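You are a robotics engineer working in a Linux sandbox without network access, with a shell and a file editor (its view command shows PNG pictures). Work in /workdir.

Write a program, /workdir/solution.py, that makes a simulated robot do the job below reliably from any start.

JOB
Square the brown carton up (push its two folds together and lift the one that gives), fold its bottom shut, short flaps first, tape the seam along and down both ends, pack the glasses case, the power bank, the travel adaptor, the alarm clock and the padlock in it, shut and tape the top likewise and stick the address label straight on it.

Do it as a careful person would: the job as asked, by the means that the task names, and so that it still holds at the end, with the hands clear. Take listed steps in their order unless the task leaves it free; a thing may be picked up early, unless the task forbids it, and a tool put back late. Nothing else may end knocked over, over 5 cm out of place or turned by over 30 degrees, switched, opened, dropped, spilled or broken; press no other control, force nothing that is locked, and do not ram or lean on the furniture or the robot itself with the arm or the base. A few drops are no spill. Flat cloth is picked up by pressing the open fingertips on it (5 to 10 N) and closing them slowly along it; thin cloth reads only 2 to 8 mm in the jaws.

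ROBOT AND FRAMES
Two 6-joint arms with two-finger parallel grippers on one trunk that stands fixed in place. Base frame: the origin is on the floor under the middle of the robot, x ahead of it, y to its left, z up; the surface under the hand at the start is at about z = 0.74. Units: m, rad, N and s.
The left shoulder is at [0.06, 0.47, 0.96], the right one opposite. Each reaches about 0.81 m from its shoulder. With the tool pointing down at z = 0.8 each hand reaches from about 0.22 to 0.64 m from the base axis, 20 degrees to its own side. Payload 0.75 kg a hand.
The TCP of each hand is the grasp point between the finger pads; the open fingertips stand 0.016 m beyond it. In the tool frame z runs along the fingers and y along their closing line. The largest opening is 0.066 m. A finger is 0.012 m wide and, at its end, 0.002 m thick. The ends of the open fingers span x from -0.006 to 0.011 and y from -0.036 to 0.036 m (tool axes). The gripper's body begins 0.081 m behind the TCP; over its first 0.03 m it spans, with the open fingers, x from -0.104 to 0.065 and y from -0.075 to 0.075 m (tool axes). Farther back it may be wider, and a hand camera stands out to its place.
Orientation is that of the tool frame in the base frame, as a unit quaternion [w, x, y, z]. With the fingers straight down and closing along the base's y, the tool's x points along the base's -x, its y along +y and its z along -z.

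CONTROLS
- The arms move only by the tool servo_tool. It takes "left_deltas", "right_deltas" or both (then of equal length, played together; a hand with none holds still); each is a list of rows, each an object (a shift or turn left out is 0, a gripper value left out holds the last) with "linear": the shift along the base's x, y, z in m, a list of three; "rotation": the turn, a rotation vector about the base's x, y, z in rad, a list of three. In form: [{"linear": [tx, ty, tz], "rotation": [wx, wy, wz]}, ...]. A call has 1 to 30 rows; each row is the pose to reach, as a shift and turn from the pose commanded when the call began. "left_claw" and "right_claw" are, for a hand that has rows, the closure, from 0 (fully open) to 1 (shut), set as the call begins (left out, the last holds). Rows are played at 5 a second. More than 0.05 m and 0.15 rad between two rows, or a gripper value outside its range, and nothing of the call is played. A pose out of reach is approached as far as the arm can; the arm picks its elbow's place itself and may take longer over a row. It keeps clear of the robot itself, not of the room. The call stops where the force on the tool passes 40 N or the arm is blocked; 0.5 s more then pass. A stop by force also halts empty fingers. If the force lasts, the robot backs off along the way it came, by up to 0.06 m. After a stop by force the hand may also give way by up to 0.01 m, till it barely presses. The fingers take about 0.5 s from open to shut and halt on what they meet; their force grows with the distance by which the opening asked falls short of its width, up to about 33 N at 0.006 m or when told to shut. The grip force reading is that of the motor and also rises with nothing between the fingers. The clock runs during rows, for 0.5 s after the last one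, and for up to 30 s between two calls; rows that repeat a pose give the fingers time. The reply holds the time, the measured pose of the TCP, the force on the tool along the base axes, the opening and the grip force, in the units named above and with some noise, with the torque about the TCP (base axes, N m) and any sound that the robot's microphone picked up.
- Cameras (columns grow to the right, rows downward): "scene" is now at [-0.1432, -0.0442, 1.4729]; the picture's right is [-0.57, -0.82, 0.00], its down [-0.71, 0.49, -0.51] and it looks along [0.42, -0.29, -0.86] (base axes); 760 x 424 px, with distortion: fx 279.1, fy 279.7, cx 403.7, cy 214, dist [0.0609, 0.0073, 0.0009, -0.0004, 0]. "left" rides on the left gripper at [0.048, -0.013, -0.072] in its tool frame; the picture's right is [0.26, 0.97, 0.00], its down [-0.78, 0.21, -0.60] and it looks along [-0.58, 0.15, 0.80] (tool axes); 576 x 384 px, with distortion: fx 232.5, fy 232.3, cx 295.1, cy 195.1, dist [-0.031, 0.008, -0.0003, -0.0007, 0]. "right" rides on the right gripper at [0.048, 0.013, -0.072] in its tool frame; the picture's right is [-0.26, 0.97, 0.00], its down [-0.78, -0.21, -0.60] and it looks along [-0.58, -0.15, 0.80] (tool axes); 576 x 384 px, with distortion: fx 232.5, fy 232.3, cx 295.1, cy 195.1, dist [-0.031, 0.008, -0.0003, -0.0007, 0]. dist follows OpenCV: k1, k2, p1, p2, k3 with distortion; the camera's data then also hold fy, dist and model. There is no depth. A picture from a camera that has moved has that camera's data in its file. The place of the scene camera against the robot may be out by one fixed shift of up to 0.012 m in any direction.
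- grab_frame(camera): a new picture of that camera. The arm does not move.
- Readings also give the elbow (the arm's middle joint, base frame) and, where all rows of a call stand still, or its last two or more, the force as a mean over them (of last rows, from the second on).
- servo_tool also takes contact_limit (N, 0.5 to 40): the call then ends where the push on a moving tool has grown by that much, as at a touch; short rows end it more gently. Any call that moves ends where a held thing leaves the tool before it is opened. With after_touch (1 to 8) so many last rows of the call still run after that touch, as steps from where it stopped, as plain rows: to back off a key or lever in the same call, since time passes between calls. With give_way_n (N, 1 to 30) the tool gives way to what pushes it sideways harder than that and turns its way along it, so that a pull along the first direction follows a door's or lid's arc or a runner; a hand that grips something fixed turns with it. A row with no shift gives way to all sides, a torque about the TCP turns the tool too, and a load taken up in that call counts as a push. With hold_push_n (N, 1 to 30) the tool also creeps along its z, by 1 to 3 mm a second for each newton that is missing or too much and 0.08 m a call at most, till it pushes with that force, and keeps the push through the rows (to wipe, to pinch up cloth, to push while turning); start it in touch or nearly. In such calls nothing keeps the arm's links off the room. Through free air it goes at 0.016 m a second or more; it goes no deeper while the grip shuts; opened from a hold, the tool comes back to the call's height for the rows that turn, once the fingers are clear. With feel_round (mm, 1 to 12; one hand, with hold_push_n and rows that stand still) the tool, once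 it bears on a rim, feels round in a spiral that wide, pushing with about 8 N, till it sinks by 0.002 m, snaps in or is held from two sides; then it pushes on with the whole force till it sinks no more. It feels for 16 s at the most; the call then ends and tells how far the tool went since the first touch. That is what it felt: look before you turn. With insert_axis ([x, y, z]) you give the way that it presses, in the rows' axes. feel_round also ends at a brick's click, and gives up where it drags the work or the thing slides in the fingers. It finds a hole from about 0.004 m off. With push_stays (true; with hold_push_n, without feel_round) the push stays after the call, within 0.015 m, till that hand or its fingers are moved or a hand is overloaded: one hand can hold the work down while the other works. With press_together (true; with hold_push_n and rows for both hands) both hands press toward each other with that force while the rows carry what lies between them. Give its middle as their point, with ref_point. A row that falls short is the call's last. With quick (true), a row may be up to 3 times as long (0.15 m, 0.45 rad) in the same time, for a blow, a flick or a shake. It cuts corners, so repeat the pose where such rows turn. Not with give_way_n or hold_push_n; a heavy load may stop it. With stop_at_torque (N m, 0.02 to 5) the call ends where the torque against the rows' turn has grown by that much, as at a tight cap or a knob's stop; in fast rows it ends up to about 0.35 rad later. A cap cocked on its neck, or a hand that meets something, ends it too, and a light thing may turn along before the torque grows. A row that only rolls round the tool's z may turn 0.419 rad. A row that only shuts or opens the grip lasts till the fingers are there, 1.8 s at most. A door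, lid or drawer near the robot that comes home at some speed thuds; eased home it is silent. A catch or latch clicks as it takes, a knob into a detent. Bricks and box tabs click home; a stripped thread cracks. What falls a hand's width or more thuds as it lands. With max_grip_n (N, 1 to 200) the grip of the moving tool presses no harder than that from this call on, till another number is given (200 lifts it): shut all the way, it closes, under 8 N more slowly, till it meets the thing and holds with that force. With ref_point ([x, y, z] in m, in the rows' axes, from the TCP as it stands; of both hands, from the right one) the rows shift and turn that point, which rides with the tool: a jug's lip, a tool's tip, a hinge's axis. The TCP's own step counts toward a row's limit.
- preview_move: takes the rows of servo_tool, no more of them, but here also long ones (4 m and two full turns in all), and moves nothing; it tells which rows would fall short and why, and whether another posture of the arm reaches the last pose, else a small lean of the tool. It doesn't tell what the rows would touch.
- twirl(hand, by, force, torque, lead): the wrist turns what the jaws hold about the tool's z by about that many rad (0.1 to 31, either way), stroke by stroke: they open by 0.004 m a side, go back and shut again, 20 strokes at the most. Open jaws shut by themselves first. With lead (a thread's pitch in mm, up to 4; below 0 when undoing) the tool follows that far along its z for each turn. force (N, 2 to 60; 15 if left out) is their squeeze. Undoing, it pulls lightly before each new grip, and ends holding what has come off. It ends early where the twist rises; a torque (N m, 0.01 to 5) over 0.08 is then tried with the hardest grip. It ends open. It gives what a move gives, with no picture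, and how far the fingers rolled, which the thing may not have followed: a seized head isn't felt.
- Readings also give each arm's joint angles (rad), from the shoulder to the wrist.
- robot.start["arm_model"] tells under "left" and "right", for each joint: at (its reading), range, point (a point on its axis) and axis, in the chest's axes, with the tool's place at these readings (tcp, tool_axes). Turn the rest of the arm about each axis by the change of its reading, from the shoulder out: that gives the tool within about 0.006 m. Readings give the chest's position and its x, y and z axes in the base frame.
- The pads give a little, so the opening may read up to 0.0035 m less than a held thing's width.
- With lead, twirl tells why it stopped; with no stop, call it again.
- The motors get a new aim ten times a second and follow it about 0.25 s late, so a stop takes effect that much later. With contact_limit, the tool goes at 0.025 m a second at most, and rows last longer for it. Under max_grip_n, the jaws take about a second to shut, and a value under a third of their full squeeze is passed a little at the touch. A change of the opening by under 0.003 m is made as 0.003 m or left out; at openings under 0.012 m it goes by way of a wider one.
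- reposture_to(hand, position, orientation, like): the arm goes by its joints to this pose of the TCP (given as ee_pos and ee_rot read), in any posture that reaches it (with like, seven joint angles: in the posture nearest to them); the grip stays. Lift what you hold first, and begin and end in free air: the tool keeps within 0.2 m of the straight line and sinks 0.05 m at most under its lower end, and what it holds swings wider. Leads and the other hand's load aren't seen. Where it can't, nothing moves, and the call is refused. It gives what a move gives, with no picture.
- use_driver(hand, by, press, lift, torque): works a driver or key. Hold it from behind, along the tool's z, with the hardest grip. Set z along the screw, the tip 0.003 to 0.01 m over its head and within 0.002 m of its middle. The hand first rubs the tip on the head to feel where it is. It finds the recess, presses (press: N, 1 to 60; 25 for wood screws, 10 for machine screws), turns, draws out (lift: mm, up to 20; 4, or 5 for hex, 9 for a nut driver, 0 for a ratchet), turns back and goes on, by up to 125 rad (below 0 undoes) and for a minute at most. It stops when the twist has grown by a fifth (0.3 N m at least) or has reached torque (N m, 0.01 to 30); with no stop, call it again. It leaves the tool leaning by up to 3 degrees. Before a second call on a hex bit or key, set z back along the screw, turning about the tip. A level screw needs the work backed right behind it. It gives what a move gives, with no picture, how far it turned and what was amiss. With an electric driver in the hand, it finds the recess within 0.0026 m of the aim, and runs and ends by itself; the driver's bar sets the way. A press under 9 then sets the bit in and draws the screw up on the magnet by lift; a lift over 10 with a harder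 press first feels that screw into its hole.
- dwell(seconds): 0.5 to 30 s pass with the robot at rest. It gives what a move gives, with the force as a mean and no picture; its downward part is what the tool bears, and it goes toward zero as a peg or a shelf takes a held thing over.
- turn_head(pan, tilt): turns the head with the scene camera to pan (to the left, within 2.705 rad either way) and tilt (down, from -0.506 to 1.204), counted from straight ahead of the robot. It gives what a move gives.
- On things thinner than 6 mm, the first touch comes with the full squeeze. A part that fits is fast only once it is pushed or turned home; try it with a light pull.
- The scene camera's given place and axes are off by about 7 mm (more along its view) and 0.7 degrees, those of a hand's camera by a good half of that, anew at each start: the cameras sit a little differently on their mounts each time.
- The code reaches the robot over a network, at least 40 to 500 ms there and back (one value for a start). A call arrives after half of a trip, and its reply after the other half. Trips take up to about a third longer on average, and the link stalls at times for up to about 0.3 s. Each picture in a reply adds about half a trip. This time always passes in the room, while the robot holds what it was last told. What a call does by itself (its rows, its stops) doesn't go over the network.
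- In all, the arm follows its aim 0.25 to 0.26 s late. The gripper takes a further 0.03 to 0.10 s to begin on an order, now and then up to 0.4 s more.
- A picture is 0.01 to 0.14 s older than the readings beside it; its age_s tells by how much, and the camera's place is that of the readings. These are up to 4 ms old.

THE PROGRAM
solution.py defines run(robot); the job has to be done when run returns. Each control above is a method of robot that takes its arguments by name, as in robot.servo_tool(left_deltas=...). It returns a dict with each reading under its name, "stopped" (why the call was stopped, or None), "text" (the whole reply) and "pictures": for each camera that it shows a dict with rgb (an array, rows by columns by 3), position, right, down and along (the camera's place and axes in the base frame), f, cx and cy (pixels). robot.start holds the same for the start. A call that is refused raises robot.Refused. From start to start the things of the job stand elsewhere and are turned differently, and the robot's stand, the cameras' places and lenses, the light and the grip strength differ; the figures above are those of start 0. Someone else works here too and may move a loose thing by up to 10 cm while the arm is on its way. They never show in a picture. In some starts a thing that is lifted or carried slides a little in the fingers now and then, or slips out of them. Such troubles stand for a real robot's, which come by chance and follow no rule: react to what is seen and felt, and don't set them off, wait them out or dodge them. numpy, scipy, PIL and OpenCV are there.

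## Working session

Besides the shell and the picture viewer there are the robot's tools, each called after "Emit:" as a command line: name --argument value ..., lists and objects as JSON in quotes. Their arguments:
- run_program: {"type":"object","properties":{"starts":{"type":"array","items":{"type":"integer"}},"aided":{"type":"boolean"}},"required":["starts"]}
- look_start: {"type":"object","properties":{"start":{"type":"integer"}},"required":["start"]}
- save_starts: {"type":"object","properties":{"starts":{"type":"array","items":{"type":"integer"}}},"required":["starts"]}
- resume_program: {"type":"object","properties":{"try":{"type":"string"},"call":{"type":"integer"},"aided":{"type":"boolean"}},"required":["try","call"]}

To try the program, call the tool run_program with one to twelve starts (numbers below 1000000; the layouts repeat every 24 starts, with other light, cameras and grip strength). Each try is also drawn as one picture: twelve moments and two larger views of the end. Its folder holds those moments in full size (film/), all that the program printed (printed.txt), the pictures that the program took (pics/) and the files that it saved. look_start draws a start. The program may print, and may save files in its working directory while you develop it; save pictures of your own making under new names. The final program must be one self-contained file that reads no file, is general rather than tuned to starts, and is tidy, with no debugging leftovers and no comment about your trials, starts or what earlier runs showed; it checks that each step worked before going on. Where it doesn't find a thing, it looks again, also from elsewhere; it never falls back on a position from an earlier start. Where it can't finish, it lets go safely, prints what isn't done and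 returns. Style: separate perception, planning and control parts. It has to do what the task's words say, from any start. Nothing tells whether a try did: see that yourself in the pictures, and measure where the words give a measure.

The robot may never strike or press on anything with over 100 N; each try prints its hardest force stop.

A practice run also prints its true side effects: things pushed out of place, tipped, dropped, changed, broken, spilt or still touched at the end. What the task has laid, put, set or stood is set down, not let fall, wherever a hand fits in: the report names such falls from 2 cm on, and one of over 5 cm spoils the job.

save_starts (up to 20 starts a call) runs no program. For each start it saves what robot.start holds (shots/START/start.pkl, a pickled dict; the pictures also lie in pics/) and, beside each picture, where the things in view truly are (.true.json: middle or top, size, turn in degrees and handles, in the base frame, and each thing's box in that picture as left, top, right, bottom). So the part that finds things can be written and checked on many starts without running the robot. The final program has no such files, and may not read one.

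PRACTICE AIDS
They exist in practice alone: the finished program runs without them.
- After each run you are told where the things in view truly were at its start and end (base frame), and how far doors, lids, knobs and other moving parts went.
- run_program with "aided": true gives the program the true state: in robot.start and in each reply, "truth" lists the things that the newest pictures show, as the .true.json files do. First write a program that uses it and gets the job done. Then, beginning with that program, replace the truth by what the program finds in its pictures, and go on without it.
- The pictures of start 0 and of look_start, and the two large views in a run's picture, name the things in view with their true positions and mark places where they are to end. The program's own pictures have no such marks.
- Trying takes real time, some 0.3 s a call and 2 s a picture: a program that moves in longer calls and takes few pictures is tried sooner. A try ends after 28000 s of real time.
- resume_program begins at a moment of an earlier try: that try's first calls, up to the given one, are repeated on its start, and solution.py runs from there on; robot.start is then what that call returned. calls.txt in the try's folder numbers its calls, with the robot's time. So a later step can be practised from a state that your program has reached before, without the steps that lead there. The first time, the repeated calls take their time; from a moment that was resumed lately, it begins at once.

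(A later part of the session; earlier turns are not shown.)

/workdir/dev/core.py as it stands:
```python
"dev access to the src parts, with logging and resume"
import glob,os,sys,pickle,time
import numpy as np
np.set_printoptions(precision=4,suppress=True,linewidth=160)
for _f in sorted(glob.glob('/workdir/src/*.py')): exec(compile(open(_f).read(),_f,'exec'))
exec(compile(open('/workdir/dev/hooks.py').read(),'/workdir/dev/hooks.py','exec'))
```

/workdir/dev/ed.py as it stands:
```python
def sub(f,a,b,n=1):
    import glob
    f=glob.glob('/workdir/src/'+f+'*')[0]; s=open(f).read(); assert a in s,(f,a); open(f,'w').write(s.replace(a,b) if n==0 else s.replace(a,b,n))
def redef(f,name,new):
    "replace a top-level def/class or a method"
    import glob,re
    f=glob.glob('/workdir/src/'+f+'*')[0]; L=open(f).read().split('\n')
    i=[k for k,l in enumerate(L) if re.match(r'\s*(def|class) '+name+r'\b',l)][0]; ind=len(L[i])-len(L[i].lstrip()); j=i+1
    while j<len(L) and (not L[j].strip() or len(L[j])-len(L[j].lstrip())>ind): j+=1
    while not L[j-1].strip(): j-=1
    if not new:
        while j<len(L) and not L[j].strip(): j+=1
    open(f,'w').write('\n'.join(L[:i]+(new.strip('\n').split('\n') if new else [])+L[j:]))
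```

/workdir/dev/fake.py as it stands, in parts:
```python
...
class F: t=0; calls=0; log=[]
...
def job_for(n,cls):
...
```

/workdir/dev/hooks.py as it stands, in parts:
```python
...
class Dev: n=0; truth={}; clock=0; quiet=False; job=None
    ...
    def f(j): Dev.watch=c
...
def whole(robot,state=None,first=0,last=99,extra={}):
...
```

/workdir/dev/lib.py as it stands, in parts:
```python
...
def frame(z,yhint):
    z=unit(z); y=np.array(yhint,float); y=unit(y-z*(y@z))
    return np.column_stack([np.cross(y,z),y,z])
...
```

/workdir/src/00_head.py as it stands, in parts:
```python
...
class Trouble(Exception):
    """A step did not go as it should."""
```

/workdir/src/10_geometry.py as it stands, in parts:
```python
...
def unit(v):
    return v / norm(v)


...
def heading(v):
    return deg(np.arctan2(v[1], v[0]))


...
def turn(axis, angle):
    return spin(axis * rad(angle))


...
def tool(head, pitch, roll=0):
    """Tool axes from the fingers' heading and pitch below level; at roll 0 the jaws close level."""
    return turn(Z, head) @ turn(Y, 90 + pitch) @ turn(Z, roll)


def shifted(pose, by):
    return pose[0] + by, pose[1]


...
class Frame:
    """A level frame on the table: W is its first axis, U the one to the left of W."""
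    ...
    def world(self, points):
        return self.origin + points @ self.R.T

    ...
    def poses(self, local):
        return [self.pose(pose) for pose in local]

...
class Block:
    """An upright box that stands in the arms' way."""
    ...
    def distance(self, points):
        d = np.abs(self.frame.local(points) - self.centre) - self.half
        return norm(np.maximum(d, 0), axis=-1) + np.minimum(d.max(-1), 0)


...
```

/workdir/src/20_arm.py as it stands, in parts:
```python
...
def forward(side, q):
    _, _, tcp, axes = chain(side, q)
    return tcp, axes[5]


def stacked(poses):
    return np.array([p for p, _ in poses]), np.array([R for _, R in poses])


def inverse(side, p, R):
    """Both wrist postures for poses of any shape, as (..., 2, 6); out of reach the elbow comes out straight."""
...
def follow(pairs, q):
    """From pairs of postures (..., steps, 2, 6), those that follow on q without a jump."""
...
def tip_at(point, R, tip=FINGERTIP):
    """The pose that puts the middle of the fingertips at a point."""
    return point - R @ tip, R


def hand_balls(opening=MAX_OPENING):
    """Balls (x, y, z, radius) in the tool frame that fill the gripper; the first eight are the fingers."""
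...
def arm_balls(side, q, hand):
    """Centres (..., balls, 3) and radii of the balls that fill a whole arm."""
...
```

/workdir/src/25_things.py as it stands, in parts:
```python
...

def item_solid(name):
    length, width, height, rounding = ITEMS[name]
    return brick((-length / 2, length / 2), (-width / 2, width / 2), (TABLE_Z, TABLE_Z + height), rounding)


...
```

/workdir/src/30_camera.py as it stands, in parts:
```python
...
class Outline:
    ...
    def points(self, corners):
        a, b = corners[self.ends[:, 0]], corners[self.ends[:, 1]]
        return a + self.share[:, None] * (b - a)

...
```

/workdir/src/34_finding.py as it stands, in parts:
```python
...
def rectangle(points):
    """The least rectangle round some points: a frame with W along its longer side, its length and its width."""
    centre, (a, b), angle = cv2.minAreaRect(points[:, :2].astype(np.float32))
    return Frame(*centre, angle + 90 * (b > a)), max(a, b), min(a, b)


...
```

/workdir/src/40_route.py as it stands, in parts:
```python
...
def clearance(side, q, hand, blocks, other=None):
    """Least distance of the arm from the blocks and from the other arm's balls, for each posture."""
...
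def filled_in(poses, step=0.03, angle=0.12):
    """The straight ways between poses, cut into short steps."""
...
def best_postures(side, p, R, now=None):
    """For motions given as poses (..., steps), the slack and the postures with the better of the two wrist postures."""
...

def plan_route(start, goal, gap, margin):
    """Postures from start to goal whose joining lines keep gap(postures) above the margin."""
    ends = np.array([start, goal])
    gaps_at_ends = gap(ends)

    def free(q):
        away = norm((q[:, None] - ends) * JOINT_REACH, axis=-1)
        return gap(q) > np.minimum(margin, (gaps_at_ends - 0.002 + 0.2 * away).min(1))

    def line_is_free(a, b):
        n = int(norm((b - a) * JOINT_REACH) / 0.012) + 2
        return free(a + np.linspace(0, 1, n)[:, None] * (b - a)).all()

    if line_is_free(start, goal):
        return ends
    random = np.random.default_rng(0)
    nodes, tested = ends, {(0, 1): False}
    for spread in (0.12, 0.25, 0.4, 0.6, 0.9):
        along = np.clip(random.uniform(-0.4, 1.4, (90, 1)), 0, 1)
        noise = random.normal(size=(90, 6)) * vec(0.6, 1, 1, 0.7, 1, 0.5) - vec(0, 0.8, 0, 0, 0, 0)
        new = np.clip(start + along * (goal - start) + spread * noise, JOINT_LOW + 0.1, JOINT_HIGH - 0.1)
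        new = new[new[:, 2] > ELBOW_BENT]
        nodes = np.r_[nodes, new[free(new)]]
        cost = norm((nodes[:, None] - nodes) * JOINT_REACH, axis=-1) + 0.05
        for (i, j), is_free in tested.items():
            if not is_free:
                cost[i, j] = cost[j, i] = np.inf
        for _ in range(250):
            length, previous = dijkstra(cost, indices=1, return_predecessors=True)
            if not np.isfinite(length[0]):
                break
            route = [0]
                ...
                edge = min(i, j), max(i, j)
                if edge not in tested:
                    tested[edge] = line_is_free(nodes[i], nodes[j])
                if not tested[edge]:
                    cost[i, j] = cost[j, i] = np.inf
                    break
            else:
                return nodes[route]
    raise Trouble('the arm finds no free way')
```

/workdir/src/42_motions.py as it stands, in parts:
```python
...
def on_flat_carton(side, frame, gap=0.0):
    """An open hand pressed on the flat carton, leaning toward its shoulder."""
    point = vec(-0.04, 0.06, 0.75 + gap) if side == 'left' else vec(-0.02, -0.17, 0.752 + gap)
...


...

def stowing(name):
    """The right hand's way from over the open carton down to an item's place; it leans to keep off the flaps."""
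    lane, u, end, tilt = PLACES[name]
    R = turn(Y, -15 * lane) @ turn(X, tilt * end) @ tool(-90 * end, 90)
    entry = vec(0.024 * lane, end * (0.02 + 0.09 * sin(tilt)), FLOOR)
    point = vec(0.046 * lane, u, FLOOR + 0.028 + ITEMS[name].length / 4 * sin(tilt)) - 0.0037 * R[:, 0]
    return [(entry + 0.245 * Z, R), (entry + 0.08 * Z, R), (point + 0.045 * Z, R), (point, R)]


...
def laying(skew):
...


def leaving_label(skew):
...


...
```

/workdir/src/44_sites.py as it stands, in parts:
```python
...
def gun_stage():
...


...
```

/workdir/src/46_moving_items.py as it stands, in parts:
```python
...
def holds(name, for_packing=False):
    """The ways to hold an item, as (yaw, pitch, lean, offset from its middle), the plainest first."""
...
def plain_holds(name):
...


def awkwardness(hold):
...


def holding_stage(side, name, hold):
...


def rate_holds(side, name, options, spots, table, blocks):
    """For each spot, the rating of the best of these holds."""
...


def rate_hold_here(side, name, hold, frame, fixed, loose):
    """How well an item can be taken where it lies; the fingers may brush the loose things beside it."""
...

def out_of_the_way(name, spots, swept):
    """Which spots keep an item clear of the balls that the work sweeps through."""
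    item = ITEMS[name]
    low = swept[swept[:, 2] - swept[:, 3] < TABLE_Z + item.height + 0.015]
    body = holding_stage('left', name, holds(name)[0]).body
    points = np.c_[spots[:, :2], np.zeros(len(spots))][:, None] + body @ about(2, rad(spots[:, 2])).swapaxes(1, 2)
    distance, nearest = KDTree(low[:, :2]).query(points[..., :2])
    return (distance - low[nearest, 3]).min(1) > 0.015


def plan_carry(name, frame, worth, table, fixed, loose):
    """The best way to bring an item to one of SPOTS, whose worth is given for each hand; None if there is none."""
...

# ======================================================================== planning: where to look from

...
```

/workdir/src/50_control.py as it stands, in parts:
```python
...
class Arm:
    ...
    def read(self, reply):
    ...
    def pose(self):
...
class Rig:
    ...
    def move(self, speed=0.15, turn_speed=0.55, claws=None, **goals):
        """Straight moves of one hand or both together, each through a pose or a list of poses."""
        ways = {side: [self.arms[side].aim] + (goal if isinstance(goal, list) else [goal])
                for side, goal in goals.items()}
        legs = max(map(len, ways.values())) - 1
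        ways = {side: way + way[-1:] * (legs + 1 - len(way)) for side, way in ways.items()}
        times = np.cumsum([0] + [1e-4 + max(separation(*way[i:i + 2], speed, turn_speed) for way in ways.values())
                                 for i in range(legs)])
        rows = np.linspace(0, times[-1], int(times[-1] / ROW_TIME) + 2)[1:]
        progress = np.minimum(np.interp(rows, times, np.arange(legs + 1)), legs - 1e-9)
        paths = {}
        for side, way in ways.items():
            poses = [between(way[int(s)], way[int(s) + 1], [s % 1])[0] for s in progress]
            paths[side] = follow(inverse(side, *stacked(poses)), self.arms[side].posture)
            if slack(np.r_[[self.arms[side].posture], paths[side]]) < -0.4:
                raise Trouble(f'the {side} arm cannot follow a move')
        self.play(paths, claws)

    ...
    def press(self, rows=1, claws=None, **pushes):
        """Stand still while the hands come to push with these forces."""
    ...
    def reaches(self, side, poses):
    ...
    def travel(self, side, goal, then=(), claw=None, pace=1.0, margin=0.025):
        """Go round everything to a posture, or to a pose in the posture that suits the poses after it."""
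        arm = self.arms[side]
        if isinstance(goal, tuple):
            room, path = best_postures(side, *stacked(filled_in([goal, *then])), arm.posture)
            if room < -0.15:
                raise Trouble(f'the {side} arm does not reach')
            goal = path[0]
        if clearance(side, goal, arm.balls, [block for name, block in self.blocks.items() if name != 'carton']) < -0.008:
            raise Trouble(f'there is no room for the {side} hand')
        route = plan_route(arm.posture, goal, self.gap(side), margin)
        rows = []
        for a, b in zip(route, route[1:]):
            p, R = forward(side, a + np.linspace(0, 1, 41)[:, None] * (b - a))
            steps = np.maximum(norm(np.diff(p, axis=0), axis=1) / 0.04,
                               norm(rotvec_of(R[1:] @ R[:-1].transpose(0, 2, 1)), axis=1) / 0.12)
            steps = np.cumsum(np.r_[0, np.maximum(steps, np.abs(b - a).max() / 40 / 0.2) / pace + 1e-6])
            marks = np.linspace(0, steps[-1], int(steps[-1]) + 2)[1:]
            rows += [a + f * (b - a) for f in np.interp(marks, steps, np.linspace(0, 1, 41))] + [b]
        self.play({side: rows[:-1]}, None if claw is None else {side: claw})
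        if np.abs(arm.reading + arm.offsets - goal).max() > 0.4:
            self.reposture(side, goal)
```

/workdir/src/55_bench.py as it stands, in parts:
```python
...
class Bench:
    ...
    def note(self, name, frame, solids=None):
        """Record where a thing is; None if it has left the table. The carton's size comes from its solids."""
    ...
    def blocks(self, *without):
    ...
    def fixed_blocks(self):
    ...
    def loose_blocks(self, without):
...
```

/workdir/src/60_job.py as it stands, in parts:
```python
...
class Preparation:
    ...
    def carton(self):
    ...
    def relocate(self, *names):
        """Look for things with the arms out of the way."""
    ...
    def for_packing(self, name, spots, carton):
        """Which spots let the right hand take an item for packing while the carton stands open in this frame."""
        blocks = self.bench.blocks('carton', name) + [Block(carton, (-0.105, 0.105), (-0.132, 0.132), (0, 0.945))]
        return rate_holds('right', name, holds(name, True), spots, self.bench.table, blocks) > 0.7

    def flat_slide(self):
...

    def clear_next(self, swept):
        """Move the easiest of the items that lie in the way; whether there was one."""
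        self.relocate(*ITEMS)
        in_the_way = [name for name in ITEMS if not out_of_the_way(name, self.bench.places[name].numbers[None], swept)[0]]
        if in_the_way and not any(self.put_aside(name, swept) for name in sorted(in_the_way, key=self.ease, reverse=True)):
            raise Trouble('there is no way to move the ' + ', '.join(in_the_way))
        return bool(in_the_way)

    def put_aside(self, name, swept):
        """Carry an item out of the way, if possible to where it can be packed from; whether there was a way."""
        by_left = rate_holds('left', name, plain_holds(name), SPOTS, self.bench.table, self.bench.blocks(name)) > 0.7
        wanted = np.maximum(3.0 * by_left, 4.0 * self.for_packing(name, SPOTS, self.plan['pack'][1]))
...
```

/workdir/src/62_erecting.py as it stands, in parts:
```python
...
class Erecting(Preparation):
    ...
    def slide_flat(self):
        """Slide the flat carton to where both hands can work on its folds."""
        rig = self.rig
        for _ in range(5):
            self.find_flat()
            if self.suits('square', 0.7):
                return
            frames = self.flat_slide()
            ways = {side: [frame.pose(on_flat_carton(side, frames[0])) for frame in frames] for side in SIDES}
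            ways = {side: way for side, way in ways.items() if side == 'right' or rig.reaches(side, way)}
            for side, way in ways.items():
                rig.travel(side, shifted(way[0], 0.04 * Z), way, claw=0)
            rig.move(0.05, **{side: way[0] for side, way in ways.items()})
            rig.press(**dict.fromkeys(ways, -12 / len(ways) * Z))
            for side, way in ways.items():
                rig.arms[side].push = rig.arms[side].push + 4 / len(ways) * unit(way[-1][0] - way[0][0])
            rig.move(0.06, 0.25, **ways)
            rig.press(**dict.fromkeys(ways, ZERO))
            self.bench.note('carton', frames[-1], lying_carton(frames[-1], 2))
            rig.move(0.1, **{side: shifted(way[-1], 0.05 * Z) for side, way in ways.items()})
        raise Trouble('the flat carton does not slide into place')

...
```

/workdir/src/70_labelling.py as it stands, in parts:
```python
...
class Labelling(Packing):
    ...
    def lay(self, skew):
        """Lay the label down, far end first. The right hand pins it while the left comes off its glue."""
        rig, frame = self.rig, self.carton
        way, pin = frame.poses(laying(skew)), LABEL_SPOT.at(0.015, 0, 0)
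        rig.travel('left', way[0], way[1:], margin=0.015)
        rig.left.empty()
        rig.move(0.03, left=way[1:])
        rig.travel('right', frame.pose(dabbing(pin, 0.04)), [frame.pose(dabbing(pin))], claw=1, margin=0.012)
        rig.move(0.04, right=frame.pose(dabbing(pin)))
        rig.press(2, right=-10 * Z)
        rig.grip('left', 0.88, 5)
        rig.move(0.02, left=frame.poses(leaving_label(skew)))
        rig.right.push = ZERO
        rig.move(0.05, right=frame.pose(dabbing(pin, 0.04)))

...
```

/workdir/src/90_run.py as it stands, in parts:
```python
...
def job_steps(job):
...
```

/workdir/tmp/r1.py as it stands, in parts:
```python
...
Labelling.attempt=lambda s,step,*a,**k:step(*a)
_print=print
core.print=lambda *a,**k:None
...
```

```bash
cd /workdir; tail -2 tmp/ra.txt | cut -c1-300; echo; cat > tmp/r2.py <<'E'
exec(open('/workdir/tmp/r1.py').read().split('for n in map(int')[0])
def upto(n,last):
    j=job_for(n,Labelling); j.top=j.fl=None; j.shear=2; j.turned=[0,180]; print('\n==',n,end=' ')
    for what,step,*a in job_steps(j)[2:last+1]:
        try: step(*a)
        except Trouble as e: print('!!',what,e); break
    return j
def who(j,side,q,skip=()):
    c,r=arm_balls(side,q,j.rig.arms[side].balls)
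    return sorted((round(float((b.distance(c)-r).min()),3),k,int((b.distance(c)-r).argmin())) for k,b in j.rig.blocks.items() if k not in skip)[:3]
E
cat > tmp/r3.py <<'E'
exec(open('/workdir/tmp/r2.py').read())
j=upto(4,3); fr=j.flat_slide(); print(fr[0],fr[3],fr[-1])
for side in SIDES: print(side,[round(float(best_postures(side,*stacked([f.pose(on_flat_carton(side,fr[0]))]))[0]),2) for f in fr])
j=upto(17,8); print(j.carton,j.rig.blocks['carton'].centre,j.rig.blocks['carton'].half)
for side in SIDES: print(side,j.rig.arms[side].posture,who(j,side,j.rig.arms[side].posture),j.rig.gap(side)(j.rig.arms[side].posture))
j=upto(13,9); print(j.bench.places,j.carton); n='padlock'; b=j.bench
for side in SIDES: print(side,sorted([(round(float(rate_hold_here(side,n,h,b.places[n],b.blocks(*ITEMS),b.loose_blocks(n))),2),h) for h in holds(n)])[::-1][:4])
print(j.for_packing(n,SPOTS,j.carton).sum())
E
python3 tmp/r3.py 2>&1 | cut -c1-400
```

```text
== 9 {} case:l90/0>(0.50,0.14) bank:r60/0>(0.42,-0.80) adap:r90/0>(0.36,-0.86) | case:l90/0>(0.36,0.02) cloc:l90/0>(0.38,0.00) padl:l60/12>(0.44,-0.06) cpu 18
== 10 {} case:l90/0>(0.44,0.22) bank:r90/0>(0.44,-0.84) cloc:r75/0>(0.36,-0.84) | case:l90/0>(0.36,0.02) adap:l120/0>(0.40,-0.02) padl:l90/0>(0.38,0.00) cpu 20


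== 4 bank:r90/0>(0.34,-0.86) padl:r90/0>(0.32,-0.96) cloc:r60/0>(0.44,-0.90) !! slide the flat carton into reach the right arm does not reach
(0.5313, -0.3038, -10.0) (0.4056, -0.2719, -10.0) (0.3800, -0.2400, 10.0)
left [-0.52, -0.52, -0.52, -0.25, -0.1, -0.04, -0.04]
right [0.77, 0.84, 0.69, 0.54, 0.58, 0.63, 0.68]

== 17 case:l90/0>(0.46,0.26) bank:r60/0>(0.42,-0.80) cloc:r105/0>(0.52,-0.80) !! turn the carton over the arm finds no free way
(0.4200, -0.2850, 14.0) [0.     0.     0.8374] [0.101  0.1285 0.0989]
left [-0.9  -0.8   2.15  0.    1.45  0.  ] [(0.331, 'table', 26), (0.491, 'glasses case', 1), (0.582, 'padlock', 1)] 0.07314665992556901
right [-0.3477  0.8981  1.4998  0.8517  1.6022 -2.5447] [(0.017, 'gun', 15), (0.029, 'table', 15), (0.035, 'carton', 0)] 0.016971835524466378

== 13 case:l90/0>(0.44,0.08) adap:r90/0>(0.30,-0.68) cloc:r90/0>(0.30,-0.76) case:l90/0>(0.36,0.02) bank:l90/0>(0.34,0.02) padl:None padl:None !! pack the items there is no way to pack the padlock
{'glasses case': None, 'power bank': None, 'travel adaptor': None, 'alarm clock': None, 'padlock': (0.6134, -0.1037, 203.0), 'gun': (0.5665, -0.7320, -14.2), 'label': (0.5650, 0.0060, 2.0), 'carton': (0.4200, -0.2850, 14.0)} (0.4200, -0.2850, 14.0)
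left [(-3.49, (180, 120, 22, 0)), (-3.49, (180, 105, 22, 0)), (-3.49, (180, 105, 12, 0)), (-3.49, (180, 90, 22, 0))]
right [(-3.77, (0, 105, -12, 0)), (-3.89, (0, 105, -22, 0)), (-5.0, (180, 90, 0, 0)), (-5.1, (180, 90, -12, 0))]
2644
```

```bash
cd /workdir; cat > tmp/r3.py <<'E'
exec(open('/workdir/tmp/r2.py').read())
j=upto(4,2); fr=j.flat_slide(); way=[f.pose(on_flat_carton('right',fr[0])) for f in fr]
print(fr); room,path=best_postures('right',*stacked(filled_in([shifted(way[0],0.04*Z)]+way))); print(room,path[[0,2,5,-1]])
j=job_for(16,Labelling); b=j.bench; print(b.places,b.table)
swept = [stage.swept(site) for stage, site in j.plan.values()]
swept += [np.c_[frame.world(FLAT_PRINT), np.full(len(FLAT_PRINT), 0.01)] for frame in j.flat_slide()]
swept=np.concatenate(swept + [gun_stage().swept(b.places['gun'])]); n='glasses case'
free=out_of_the_way(n,SPOTS,swept+(0,0,0,0.01)); bl=rate_holds('left', n, plain_holds(n), SPOTS, b.table, b.blocks(n)) > 0.7; fp=j.for_packing(n,SPOTS,j.plan['pack'][1])
print(free.sum(),(free&bl).sum(),(free&fp).sum(),[ (k,out_of_the_way(k,b.places[k].numbers[None],swept)[0]) for k in ITEMS])
im=np.full((500,900,3),255,np.uint8); P=lambda x,y:(int((0.55-y)*520),int((1.0-x)*520))
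for x,y,z,r in swept[swept[:,2]-swept[:,3]<0.79]: cv2.circle(im,P(x,y),int(r*520),(200,200,255),-1)
for k,B in j.rig.blocks.items():
    if k!='table': cv2.polylines(im,[np.array([P(*B.frame.world(B.centre+B.half*(a,c,0))[:2]) for a,c in((1,1),(1,-1),(-1,-1),(-1,1))])],True,(0,0,0),1)
t=b.table; cv2.rectangle(im,P(t[0],t[2]),P(t[1],t[3]),(255,0,0))
for S,col in((SPOTS[free&bl],(0,160,0)),(SPOTS[free&fp],(200,0,200))):
    for s in S: cv2.circle(im,P(*s[:2]),2,col,-1)
cv2.imwrite('/workdir/tmp/v.png',im)
E
python3 tmp/r3.py 2>&1 | cut -c1-500
```

```text
== 4 bank:r90/0>(0.34,-0.86) padl:r90/0>(0.32,-0.96) cloc:r60/0>(0.44,-0.90) [(0.5313, -0.3038, -10.0), (0.4894, -0.2932, -10.0), (0.4475, -0.2825, -10.0), (0.4056, -0.2719, -10.0), (0.3971, -0.2613, -3.3), (0.3885, -0.2506, 3.3), (0.3800, -0.2400, 10.0)]
-1.4001831816371855 [[ 0.0054  0.3386  2.0914 -0.      0.3625  0.    ]
 [ 0.0054  0.4484  2.0988 -0.      0.2453  0.    ]
 [ 0.0617  0.3338  2.3414 -0.1622  0.1194  0.214 ]
 [ 0.1308  0.2937  2.4281  0.7684  0.1094 -0.976 ]]
{'glasses case': (0.4340, 0.1690, 9.0), 'power bank': (0.3770, 0.0220, -175.0), 'travel adaptor': (0.3650, -0.0840, 128.0), 'alarm clock': (0.4900, -0.0340, -84.0), 'padlock': (0.5575, 0.0620, 105.0), 'gun': (0.5009, -0.6272, -3.2), 'label': (0.6460, 0.0860, 4.0), 'carton': (0.5073, -0.2400, 7.0)} [ 0.3     1.175  -1.0059  0.3741  0.    ]
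6604 632 438 [('glasses case', np.False_), ('power bank', np.False_), ('travel adaptor', np.False_), ('alarm clock', np.False_), ('padlock', np.True_)]
```

View /workdir/tmp/v.png

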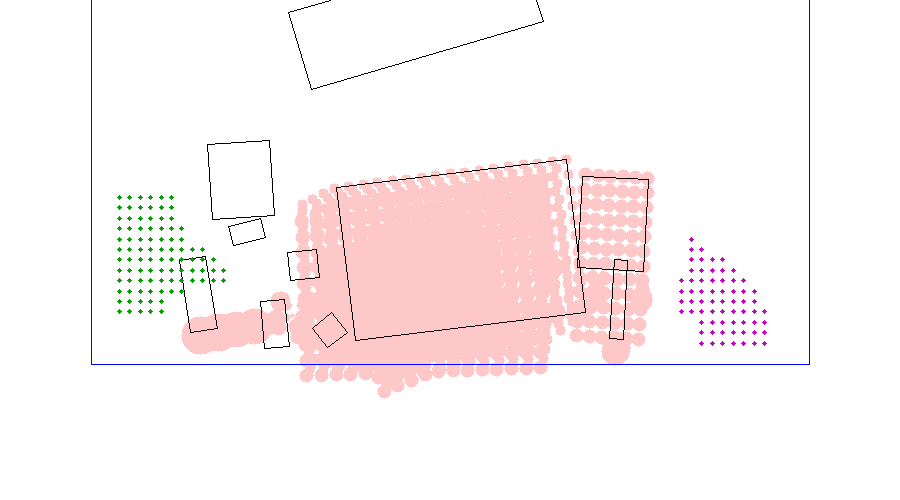

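```bash
cd /workdir; grep -A1 "== 16" tmp/rb.txt | cut -c1-200; cat >> tmp/r3.py <<'E'
for side in SIDES: print(side,sorted([(round(float(rate_hold_here(side,n,h,b.places[n],b.blocks(*ITEMS),b.loose_blocks(n))),2),h) for h in holds(n)])[::-1][:4])
w=np.maximum(3.0*bl,4.0*fp)*free
print(plan_carry(n,b.places[n],dict.fromkeys(SIDES,w),b.table,b.blocks(*ITEMS),b.loose_blocks(n)))
for k in range(3):
    j.clear_next(swept); print(b.places[n],out_of_the_way(n,b.places[n].numbers[None],swept),out_of_the_way(n,b.places[n].numbers[None],swept+(0,0,0,.01)))
E
sed -i '2,3d' tmp/r3.py; python3 tmp/r3.py 2>&1 | tail -7 | cut -c1-300
```

```text
== 16 {} case:l90/0>(0.48,0.18) case:l90/0>(0.48,0.18) case:l90/0>(0.48,0.18) case:l90/0>(0.48,0.18) case:l90/0>(0.48,0.18) case:l90/0>(0.48,0.18) case:l90/0>(0.48,0.18) case:l90/0>(0.48,0.18) case:l9
   !! make room the items do not get to their places ['make_room:167', 'repeat:30'] cpu 75
6604 632 438 [('glasses case', np.False_), ('power bank', np.False_), ('travel adaptor', np.False_), ('alarm clock', np.False_), ('padlock', np.True_)]
left [(1.0, (180, 120, 22, 0.042)), (1.0, (180, 120, 22, 0)), (1.0, (180, 120, 22, -0.042)), (1.0, (180, 120, 12, 0.042))]
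right [(-1.3, (0, 45, 22, -0.042)), (-2.58, (180, 120, -22, -0.042)), (-3.49, (180, 120, 22, 0.042)), (-3.49, (180, 120, 22, 0))]
Carry(merit=np.float64(4.931703065638458), side='left', hold=(0, 90, 0, 0), spot=(0.4800, 0.1800, 30.0))
case:l90/0>(0.48,0.18) (0.4800, 0.1800, 30.0) [False] [ True]
case:l90/0>(0.48,0.18) (0.4800, 0.1800, 30.0) [False] [ True]
case:l90/0>(0.48,0.18) (0.4800, 0.1800, 30.0) [False] [ True]
```

```bash
cd /workdir; python3 - <<'E'
import sys; sys.path.insert(0,'dev')
from ed import *
sub('46','''    distance, nearest = KDTree(low[:, :2]).query(points[..., :2])
    return (distance - low[nearest, 3]).min(1) > 0.015
''','''    touched = [KDTree(low[low[:, 3] == radius, :2]).query(points[..., :2], distance_upper_bound=radius + 0.015)[0] < np.inf
               for radius in np.unique(low[:, 3])]
    return ~np.any(touched, (0, 2))
''')
redef('42','on_flat_carton','''
def on_flat_carton(side, frame, pitch):
    """An open hand pressed on the flat carton, leaning toward its shoulder."""
    point = vec(-0.04, 0.06, 0.75) if side == 'left' else vec(-0.02, -0.17, 0.752)
    return tip_at(point, tool(heading(frame.world(point) - SHOULDER[side]) - frame.yaw, pitch))
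''')
sub('62','''            ways = {side: [frame.pose(on_flat_carton(side, frames[0])) for frame in frames] for side in SIDES}
            ways = {side: way for side, way in ways.items() if side == 'right' or rig.reaches(side, way)}
''','''            options = [(side, [frame.pose(on_flat_carton(side, frames[0], pitch)) for frame in frames])
                       for side, pitch in (('right', 50), ('right', 88), ('right', 70), ('left', 45))]
            ways = {side: way for side, way in options if rig.reaches(side, [shifted(way[0], 0.04 * Z)] + way)}
            if not ways:
                raise Trouble('no hand reaches the flat carton')
''')
# routes: ways out of tight places, and a smaller margin if need be
sub('40','''def plan_route(start, goal, gap, margin):
    """Postures from start to goal whose joining lines keep gap(postures) above the margin."""
''','''def ways_out(side, q):
    """Postures with the hand drawn up or back from where it is in the posture q."""
    p, R = forward(side, q)
    steps = np.array([length * unit(up * Z - back * R[:, 2]) for up, back in ((1, 0), (1, 1), (0, 1)) for length in (0.04, 0.1)])
    return follow(inverse(side, (p + steps)[:, None], R), q)[:, 0]


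def plan_route(side, start, goal, gap, margin):
    """Postures from start to goal whose joining lines keep gap(postures) above the margin."""
''')
sub('40','''    nodes, tested = ends, {(0, 1): False}
''','''    nodes, new, tested = ends, np.r_[ways_out(side, start), ways_out(side, goal)], {(0, 1): False}
''')
sub('40','''        new = np.clip(start + along * (goal - start) + spread * noise, JOINT_LOW + 0.1, JOINT_HIGH - 0.1)
        new = new[new[:, 2] > ELBOW_BENT]
        nodes = np.r_[nodes, new[free(new)]]
''','''        new = np.clip(np.r_[new, start + along * (goal - start) + spread * noise], JOINT_LOW + 0.1, JOINT_HIGH - 0.1)
        new = new[new[:, 2] > ELBOW_BENT]
        nodes, new = np.r_[nodes, new[free(new)]], new[:0]
''')
sub('40','''    raise Trouble('the arm finds no free way')''','''    if margin > 0.005:
        return plan_route(side, start, goal, gap, margin / 3)
    raise Trouble(f'the {side} arm finds no free way')''')
sub('50',"plan_route(arm.posture, goal,","plan_route(side, arm.posture, goal,")
sub('70',"rig.travel('left', way[0], way[1:], margin=0.015)","rig.travel('left', way[0], way[1:] + frame.poses(leaving_label(skew)), margin=0.015)")
sub('60','''        in_the_way = [name for name in ITEMS if not out_of_the_way(name, self.bench.places[name].numbers[None], swept)[0]]
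''','''        in_the_way = [name for name in ITEMS if not out_of_the_way(name, self.bench.places[name].numbers[None], swept)[0]
                      or self.ease(name, self.with_open_carton(self.plan['pack'][1])) < 0]
''')
redef('60','ease','''
    def ease(self, name, fixed=None):
        """How easily an item can be taken where it lies; below 0 it can hardly be."""
        frame, loose, fixed = self.bench.places[name], self.bench.loose_blocks(name), fixed or self.bench.blocks(*ITEMS)
        return max(rate_hold_here(side, name, hold, frame, fixed, loose * (fixed is None)) - awkwardness(hold)
                   for side in SIDES for hold in holds(name))
''')
E
grep -n "self.ease\|for_packing(" src/*.py | cut -c1-170
```

```text
src/60_job.py:155:    def for_packing(self, name, spots, carton):
src/60_job.py:173:                      or self.ease(name, self.with_open_carton(self.plan['pack'][1])) < 0]
src/60_job.py:174:        if in_the_way and not any(self.put_aside(name, swept) for name in sorted(in_the_way, key=self.ease, reverse=True)):
src/60_job.py:181:        wanted = np.maximum(3.0 * by_left, 4.0 * self.for_packing(name, SPOTS, self.plan['pack'][1]))
src/68_packing.py:51:        return self.carry(name, 4.0 * self.for_packing(name, SPOTS, self.carton), by_stages)
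src/68_packing.py:70:                            or any(map(self.hand_across, sorted(waiting, key=self.ease, reverse=True)))):
```

```bash
cd /workdir; python3 - <<'E'
import sys; sys.path.insert(0,'dev')
from ed import *
sub('46','def out_of_the_way(','''def ease_of_taking(name, frame, fixed, loose):
    """How easily either hand can take an item where it lies; below 0 it hardly can."""
    return max(rate_hold_here(side, name, hold, frame, fixed, loose) - awkwardness(hold) for side in SIDES for hold in holds(name))


def out_of_the_way(''')
sub('25','def item_solid(name):','''def open_carton_block(frame):
    return Block(frame, (-0.105, 0.105), (-0.132, 0.132), (0, LOW_TOP + FLAP + 0.005))


def item_solid(name):''')
sub('60',"[Block(carton, (-0.105, 0.105), (-0.132, 0.132), (0, 0.945))]","[open_carton_block(carton)]")
redef('60','clear_next','''
    def clear_next(self, swept):
        """Move the easiest of the items that lie in the way, or that the carton would cut off; whether there was one."""
        self.relocate(*ITEMS)
        places, later = self.bench.places, self.bench.fixed_blocks() + [open_carton_block(self.plan['pack'][1])]
        in_the_way = [name for name in ITEMS if not out_of_the_way(name, places[name].numbers[None], swept)[0]
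                      or ease_of_taking(name, places[name], later, []) < 0.2]
        if in_the_way and not any(self.put_aside(name, swept) for name in self.easiest_first(in_the_way)):
            raise Trouble('there is no way to move the ' + ', '.join(in_the_way))
        return bool(in_the_way)
''')
redef('60','ease','''
    def easiest_first(self, names):
        """Among items that are as easy to take, those on the left come first, since the others are handed across."""
        places, fixed = self.bench.places, self.bench.blocks(*ITEMS)
        return sorted(names, key=lambda name: -places[name].y - ease_of_taking(name, places[name], fixed, self.bench.loose_blocks(name)))
''')
sub('68',"sorted(waiting, key=self.ease, reverse=True)","self.easiest_first(waiting)")
E
(timeout 570 python3 tmp/r1.py 4 11 13 16 17 3 0 1 2 5 6 7 > tmp/ra.txt 2>&1 &) ; timeout 570 python3 tmp/r1.py 18 20 22 12 15 19 21 23 8 9 10 > tmp/rb.txt 2>&1; sleep 5; cat tmp/ra.txt tmp/rb.txt | sed -E 's/>\([^)]*\)//g'
```

```text
== 4 {} bank:r90/0 padl:r90/0 cloc:r60/0 | case:l90/0 adap:l105/12 cpu 31
== 11 {} bank:l90/0 adap:r45/12 padl:l45/0 | case:None case:None cloc:l90/0 case:None bank:l60/0 case:None cloc:r45/0 case:None case:None padl:l105/0 case:None padl:r60/0 case:None case:None bank:r105/0 case:None case:None case:l90/0o case:r60/0 cpu 62
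== 13 {} case:l90/0 adap:r90/0 cloc:r90/0 padl:r60/12 | case:l90/0 bank:l90/0 cpu 29
== 16 {} case:l90/0 bank:r105/0 adap:r90/0 cloc:r105/0 padl:None 
   !! make room there is no way to move the padlock ['repeat:29', '<genexpr>:29', 'clear_next:176'] cpu 24
== 17 {} case:l90/0 bank:r60/0 cloc:r105/0 | case:l90/0 adap:l60/0 padl:l75/0 cpu 23
== 3 {'label': -0.6} bank:l90/0 case:r75/0 adap:r75/0 cloc:r90/0 cloc:l120/0 | bank:l90/0 adap:r75/0 cloc:l75/0 padl:l45/0 cpu 42
== 0 {} case:r75/0 bank:r90/0 cloc:r90/0 adap:r90/0 padl:r90/-12 | cpu 35
== 1 {} cloc:r90/0 bank:r90/0 adap:r90/0 padl:r90/-12 | case:l90/0 cpu 37
== 2 {} bank:r105/0 adap:l60/0 cloc:r90/0 cloc:l45/0 padl:r45/0 | case:l120/0 adap:l90/0 cloc:l90/0 cpu 45
== 5 {} bank:r90/0 cloc:r90/0 adap:r90/0 padl:r75/0 | case:l90/0 cpu 36
== 18 {} bank:r75/0 adap:r90/0 cloc:r105/0 padl:r60/-22 | case:l90/0 
   !! stick the label on the left arm cannot follow a move ['stick_label:55', 'lay:31'] cpu 25
== 20 {} case:l90/0 adap:r90/0 cloc:r105/0 padl:r120/-22 | case:l90/0 bank:l90/0 cpu 29
== 22 {} case:l90/0 bank:r90/0 adap:r90/0 cloc:r60/0 padl:None 
   !! make room there is no way to move the padlock ['repeat:29', '<genexpr>:29', 'clear_next:176'] cpu 24
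== 12 {'label': -1.3} case:r75/0 adap:r90/0 bank:r60/0 | bank:l60/0 cloc:l45/-12 padl:l90/0 cpu 23
== 15 {} adap:l90/0 case:r75/12 bank:r105/0 cloc:r105/0 padl:r45/0 | adap:l90/0 cloc:l75/0 padl:l90/0 cpu 39
== 19 {} bank:r90/0 cloc:r90/0 adap:r90/0 padl:r45/-12 | case:l90/0 cpu 28
== 21 {} bank:r90/0 case:r90/0 cloc:r90/0 adap:r120/0 padl:r60/0 | padl:r120/0 cpu 31
== 23 {} bank:r75/0 padl:r90/0 cloc:l45/0 adap:r75/0 adap:l60/0 | case:l90/0 adap:l90/0 cloc:l120/0 cpu 49
== 8 {} adap:r90/0 cloc:r105/0 case:l90/0o padl:r120/-22 bank:l60/22o | case:l90/0 bank:l75/0 cpu 47
== 9 {} case:l90/0 bank:r60/0 adap:r90/0 | case:l90/0 cloc:l90/0 padl:l60/12 cpu 28
== 10 {} case:l90/0 bank:r90/0 cloc:r75/0 | case:l90/0 adap:l120/0 padl:l90/0 cpu 29
```

```bash
cd /workdir; sed -n 31p src/70*; cat > tmp/r3.py <<'E'
exec(open('/workdir/tmp/r2.py').read())
j=upto(18,12); sk=j.plan['label'][0].skew; print(sk,j.carton,j.plan['label'][1])
w=j.carton.poses(laying(sk)+leaving_label(sk)); print(best_postures('left',*stacked(filled_in(w)))[0], best_postures('left',*stacked(w))[1], j.rig.left.posture)
for n in (16,22):
    j=upto(n,2); b=j.bench; print(b.places); k='padlock'
    for side in SIDES: print(side,sorted([(round(float(rate_hold_here(side,k,h,b.places[k],b.blocks(*ITEMS),b.loose_blocks(k))),2),h) for h in holds(k)])[::-1][:3])
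E
python3 tmp/r3.py 2>&1 | cut -c1-420 | sed -E 's/>\([^)]*\)//g'
```

```text
        rig.move(0.03, left=way[1:])

== 18 bank:r75/0 adap:r90/0 cloc:r105/0 padl:r60/-22 case:l90/0 !! stick the label on the left arm cannot follow a move
0 (0.4300, -0.2100, 26.0) (0.4300, -0.2100, 26.0)
0.16144905616650407 [[ 1.1338  0.7431  1.2     0.2684 -0.0603  1.3081]
 [ 1.1336  0.8311  1.1943  0.1126 -0.1413  1.4645]
 [ 1.1336  0.8417  1.188   0.3629 -0.0427  1.2149]
 [ 1.1335  0.8573  1.1514 -0.1153  0.1215  1.6939]
 [ 1.1331  0.8875  1.0697 -0.0353  0.3469  1.6147]
 [ 1.1341  0.7804  1.2802 -0.0526  0.2437  1.6332]
 [ 1.1346  0.7278  1.3713 -0.0641  0.2052  1.6453]
 [ 1.1355  0.6059  1.4983 -0.0691  0.2002  1.6509]] [ 1.1338  0.7431  1.2     0.2684 -0.0603  1.3081]

== 16 case:l90/0 bank:r105/0 adap:r90/0 cloc:r105/0 padl:None !! make room there is no way to move the padlock
{'glasses case': (0.4800, 0.2200, 0.0), 'power bank': (0.3800, -0.7600, 180.0), 'travel adaptor': (0.4800, -0.7600, 120.0), 'alarm clock': (0.4600, -0.8600, 270.0), 'padlock': (0.5575, 0.0620, 105.0), 'gun': (0.5009, -0.6272, -3.2), 'label': (0.6460, 0.0860, 4.0), 'carton': (0.5073, -0.2400, 7.0)}
left [(-3.49, (180, 120, 22, 0)), (-3.49, (180, 120, 12, 0)), (-3.49, (180, 120, 0, 0))]
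right [(-3.49, (180, 120, 12, 0)), (-3.49, (180, 120, 0, 0)), (-3.49, (180, 120, -12, 0))]

== 22 case:l90/0 bank:r90/0 adap:r90/0 cloc:r60/0 padl:None !! make room there is no way to move the padlock
{'glasses case': (0.4800, 0.1800, 180.0), 'power bank': (0.3000, -0.6800, 270.0), 'travel adaptor': (0.3000, -0.8400, 270.0), 'alarm clock': (0.4400, -0.9000, 30.0), 'padlock': (0.5001, 0.0705, 86.0), 'gun': (0.5389, -0.7383, 4.1), 'label': (0.5870, 0.0030, -8.0), 'carton': (0.4111, -0.2821, -4.0)}
left [(-2.17, (0, 120, 22, 0)), (-2.22, (0, 120, 12, 0)), (-2.37, (0, 120, -22, 0))]
right [(-3.49, (180, 90, 22, 0)), (-3.49, (180, 90, 12, 0)), (-3.49, (180, 90, 0, 0))]
```

```bash
cd /workdir; python3 - <<'E'
import sys; sys.path.insert(0,'dev')
from ed import *
redef('20','slack','''
def joint_room(path):
    """How far runs of postures (..., steps, 6) keep from the joints' ends and from a straight elbow (rad)."""
    return np.minimum(np.minimum(path - JOINT_LOW, JOINT_HIGH - path).min(-1), path[..., 2] - ELBOW_BENT).min(-1)


def largest_step(path):
    return np.abs(np.diff(path, axis=-2)).max((-1, -2), initial=0)


def slack(path):
    """The joints' room, or less where the wrist has to whirl."""
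    return np.minimum(joint_room(path), 1.6 - 2 * largest_step(path))
''')
sub('50','''            paths[side] = follow(inverse(side, *stacked(poses)), self.arms[side].posture)
            if slack(np.r_[[self.arms[side].posture], paths[side]]) < -0.4:
''','''            paths[side] = follow(inverse(side, *stacked(poses)), self.arms[side].posture)
            if joint_room(paths[side]) < -0.4 or largest_step(np.r_[[self.arms[side].posture], paths[side]]) > 2:
''')
sub('42','def stowing(name):','''def on_item(name, head, pitch, gap=0.0):
    """The shut fingers on the middle of an item's top."""
    return tip_at((TABLE_Z + ITEMS[name].height + 0.001 + gap) * Z, tool(head, pitch))


def stowing(name):''')
sub('46','''# ======================================================================== planning: where to look from''','''def plan_drag(name, frame, table, fixed, loose):
    """A hand, and its way to drag an item that cannot be grasped to where it can; or None."""
    best, body = (0, None), holding_stage('left', name, holds(name)[0]).body
    for distance, direction in product((0.05, 0.09), range(0, 360, 30)):
        shift = distance * turn(Z, direction) @ X
        points = frame.world(body) + np.linspace(0, 1, 6)[:, None, None] * shift
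        gaps = np.min([block.distance(points).min(1) for block in fixed + loose], 0)
        if gaps.min() < min(gaps[0], 0.008) - 0.001 or Block(BASE, table[:2], table[2:4], (0, 2)).distance(points).max() > -0.01:
            continue
        ease = ease_of_taking(name, Frame(*(frame.origin + shift)[:2], frame.yaw), fixed, loose)
        for side, pitch, swing in product(SIDES, (65, 50, 35), (0, -30, 30)):
            head = heading(frame.origin - SHOULDER[side]) + swing
            way = [shifted(on_item(name, head, pitch, gap), frame.origin + by) for gap, by in ((0.04, 0), (0, 0), (0, shift))]
            room, path = best_postures(side, *stacked(filled_in(way)))
            merit = min(room / 0.1, clearance(side, path, hand_balls(0), fixed + loose).min() / 0.005, ease)
            best = max(best, (merit, (side, way)), key=lambda entry: entry[0])
    return best[1]


# ======================================================================== planning: where to look from''')
sub('60','''    def for_packing(self''','''    def drag(self, name):
        """Drag an item that cannot be grasped to where it can, with the fingertips on it; whether there was a way."""
        rig, bench = self.rig, self.bench
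        plan = plan_drag(name, bench.places[name], bench.table, bench.blocks(*ITEMS), bench.loose_blocks(name))
        if plan:
            side, (above, start, end) = plan
            rig.travel(side, above, [start, end], claw=1, margin=0.015)
            rig.move(0.04, **{side: start})
            rig.press(**{side: -6 * Z})
            rig.arms[side].push = 2 * unit(end[0] - start[0]) - 6 * Z
            rig.move(0.04, **{side: end})
            rig.press(**{side: ZERO})
            rig.move(0.08, **{side: shifted(end, 0.05 * Z)})
        return bool(plan)

    def for_packing(self''')
sub('60',"if in_the_way and not any(self.put_aside(name, swept) for name in self.easiest_first(in_the_way)):","""if in_the_way and not (any(self.put_aside(name, swept) for name in self.easiest_first(in_the_way))
                               or any(map(self.drag, in_the_way))):""")
sub('68',"or any(map(self.hand_across, self.easiest_first(waiting)))):","or any(map(self.hand_across, self.easiest_first(waiting))) or any(map(self.drag, waiting))):")
s=open('tmp/r1.py').read()
s=s.replace("_print=print","""_pd=core.plan_drag
def pd(name,f,*a):
    r=_pd(name,f,*a); print('DRAG',name[:4],r and (r[0],(r[1][2][0]-r[1][1][0]).round(2)),end=' ')
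    if r: F.j.bench.note(name,Frame(*(f.origin+r[1][2][0]-r[1][1][0])[:2],f.yaw))
    return r
core.plan_drag=pd
_jf=job_for
def job_for(*a): F.j=_jf(*a); return F.j
_print=print""")
open('tmp/r1.py','w').write(s)
E
(timeout 570 python3 tmp/r1.py 16 18 > tmp/ra.txt 2>&1 &) ; timeout 570 python3 tmp/r1.py 22 6 7 > tmp/rb.txt 2>&1; sleep 5; cat tmp/ra.txt tmp/rb.txt | sed -E 's/>\([^)]*\)//g'
cat > solution.py <<'E'
import sys; sys.path.insert(0,'/workdir/dev')
from core import *
def run(robot): whole(robot,extra={12:('scene',)})
E
```

```text
== 16 {} case:l90/0 bank:r105/0 adap:r90/0 cloc:r105/0 padl:None DRAG padl ('left', array([-0.08,  0.04,  0.  ])) | case:l90/0 padl:l90/0 cpu 43
== 18 {} bank:r75/0 adap:r90/0 cloc:r105/0 padl:r60/-22 | case:l90/0 SLACK -1.46 left ['lay:31'] SLACK -0.05 left ['lay:35'] SLACK -0.05 left ['lay:36'] cpu 32
== 22 {} case:l90/0 bank:r90/0 adap:r90/0 cloc:r60/0 padl:None DRAG padl ('left', array([-0.04,  0.02,  0.  ])) | case:l90/0 padl:l90/0 cpu 43
== 6 {} bank:l90/0 cloc:r45/0 adap:r90/0 | case:l90/0 bank:l90/0 padl:l75/0 cpu 40
== 7 {} bank:l90/0 adap:r90/0 padl:r45/0 | case:l105/0 bank:l90/0 cloc:l60/0 cpu 31
```

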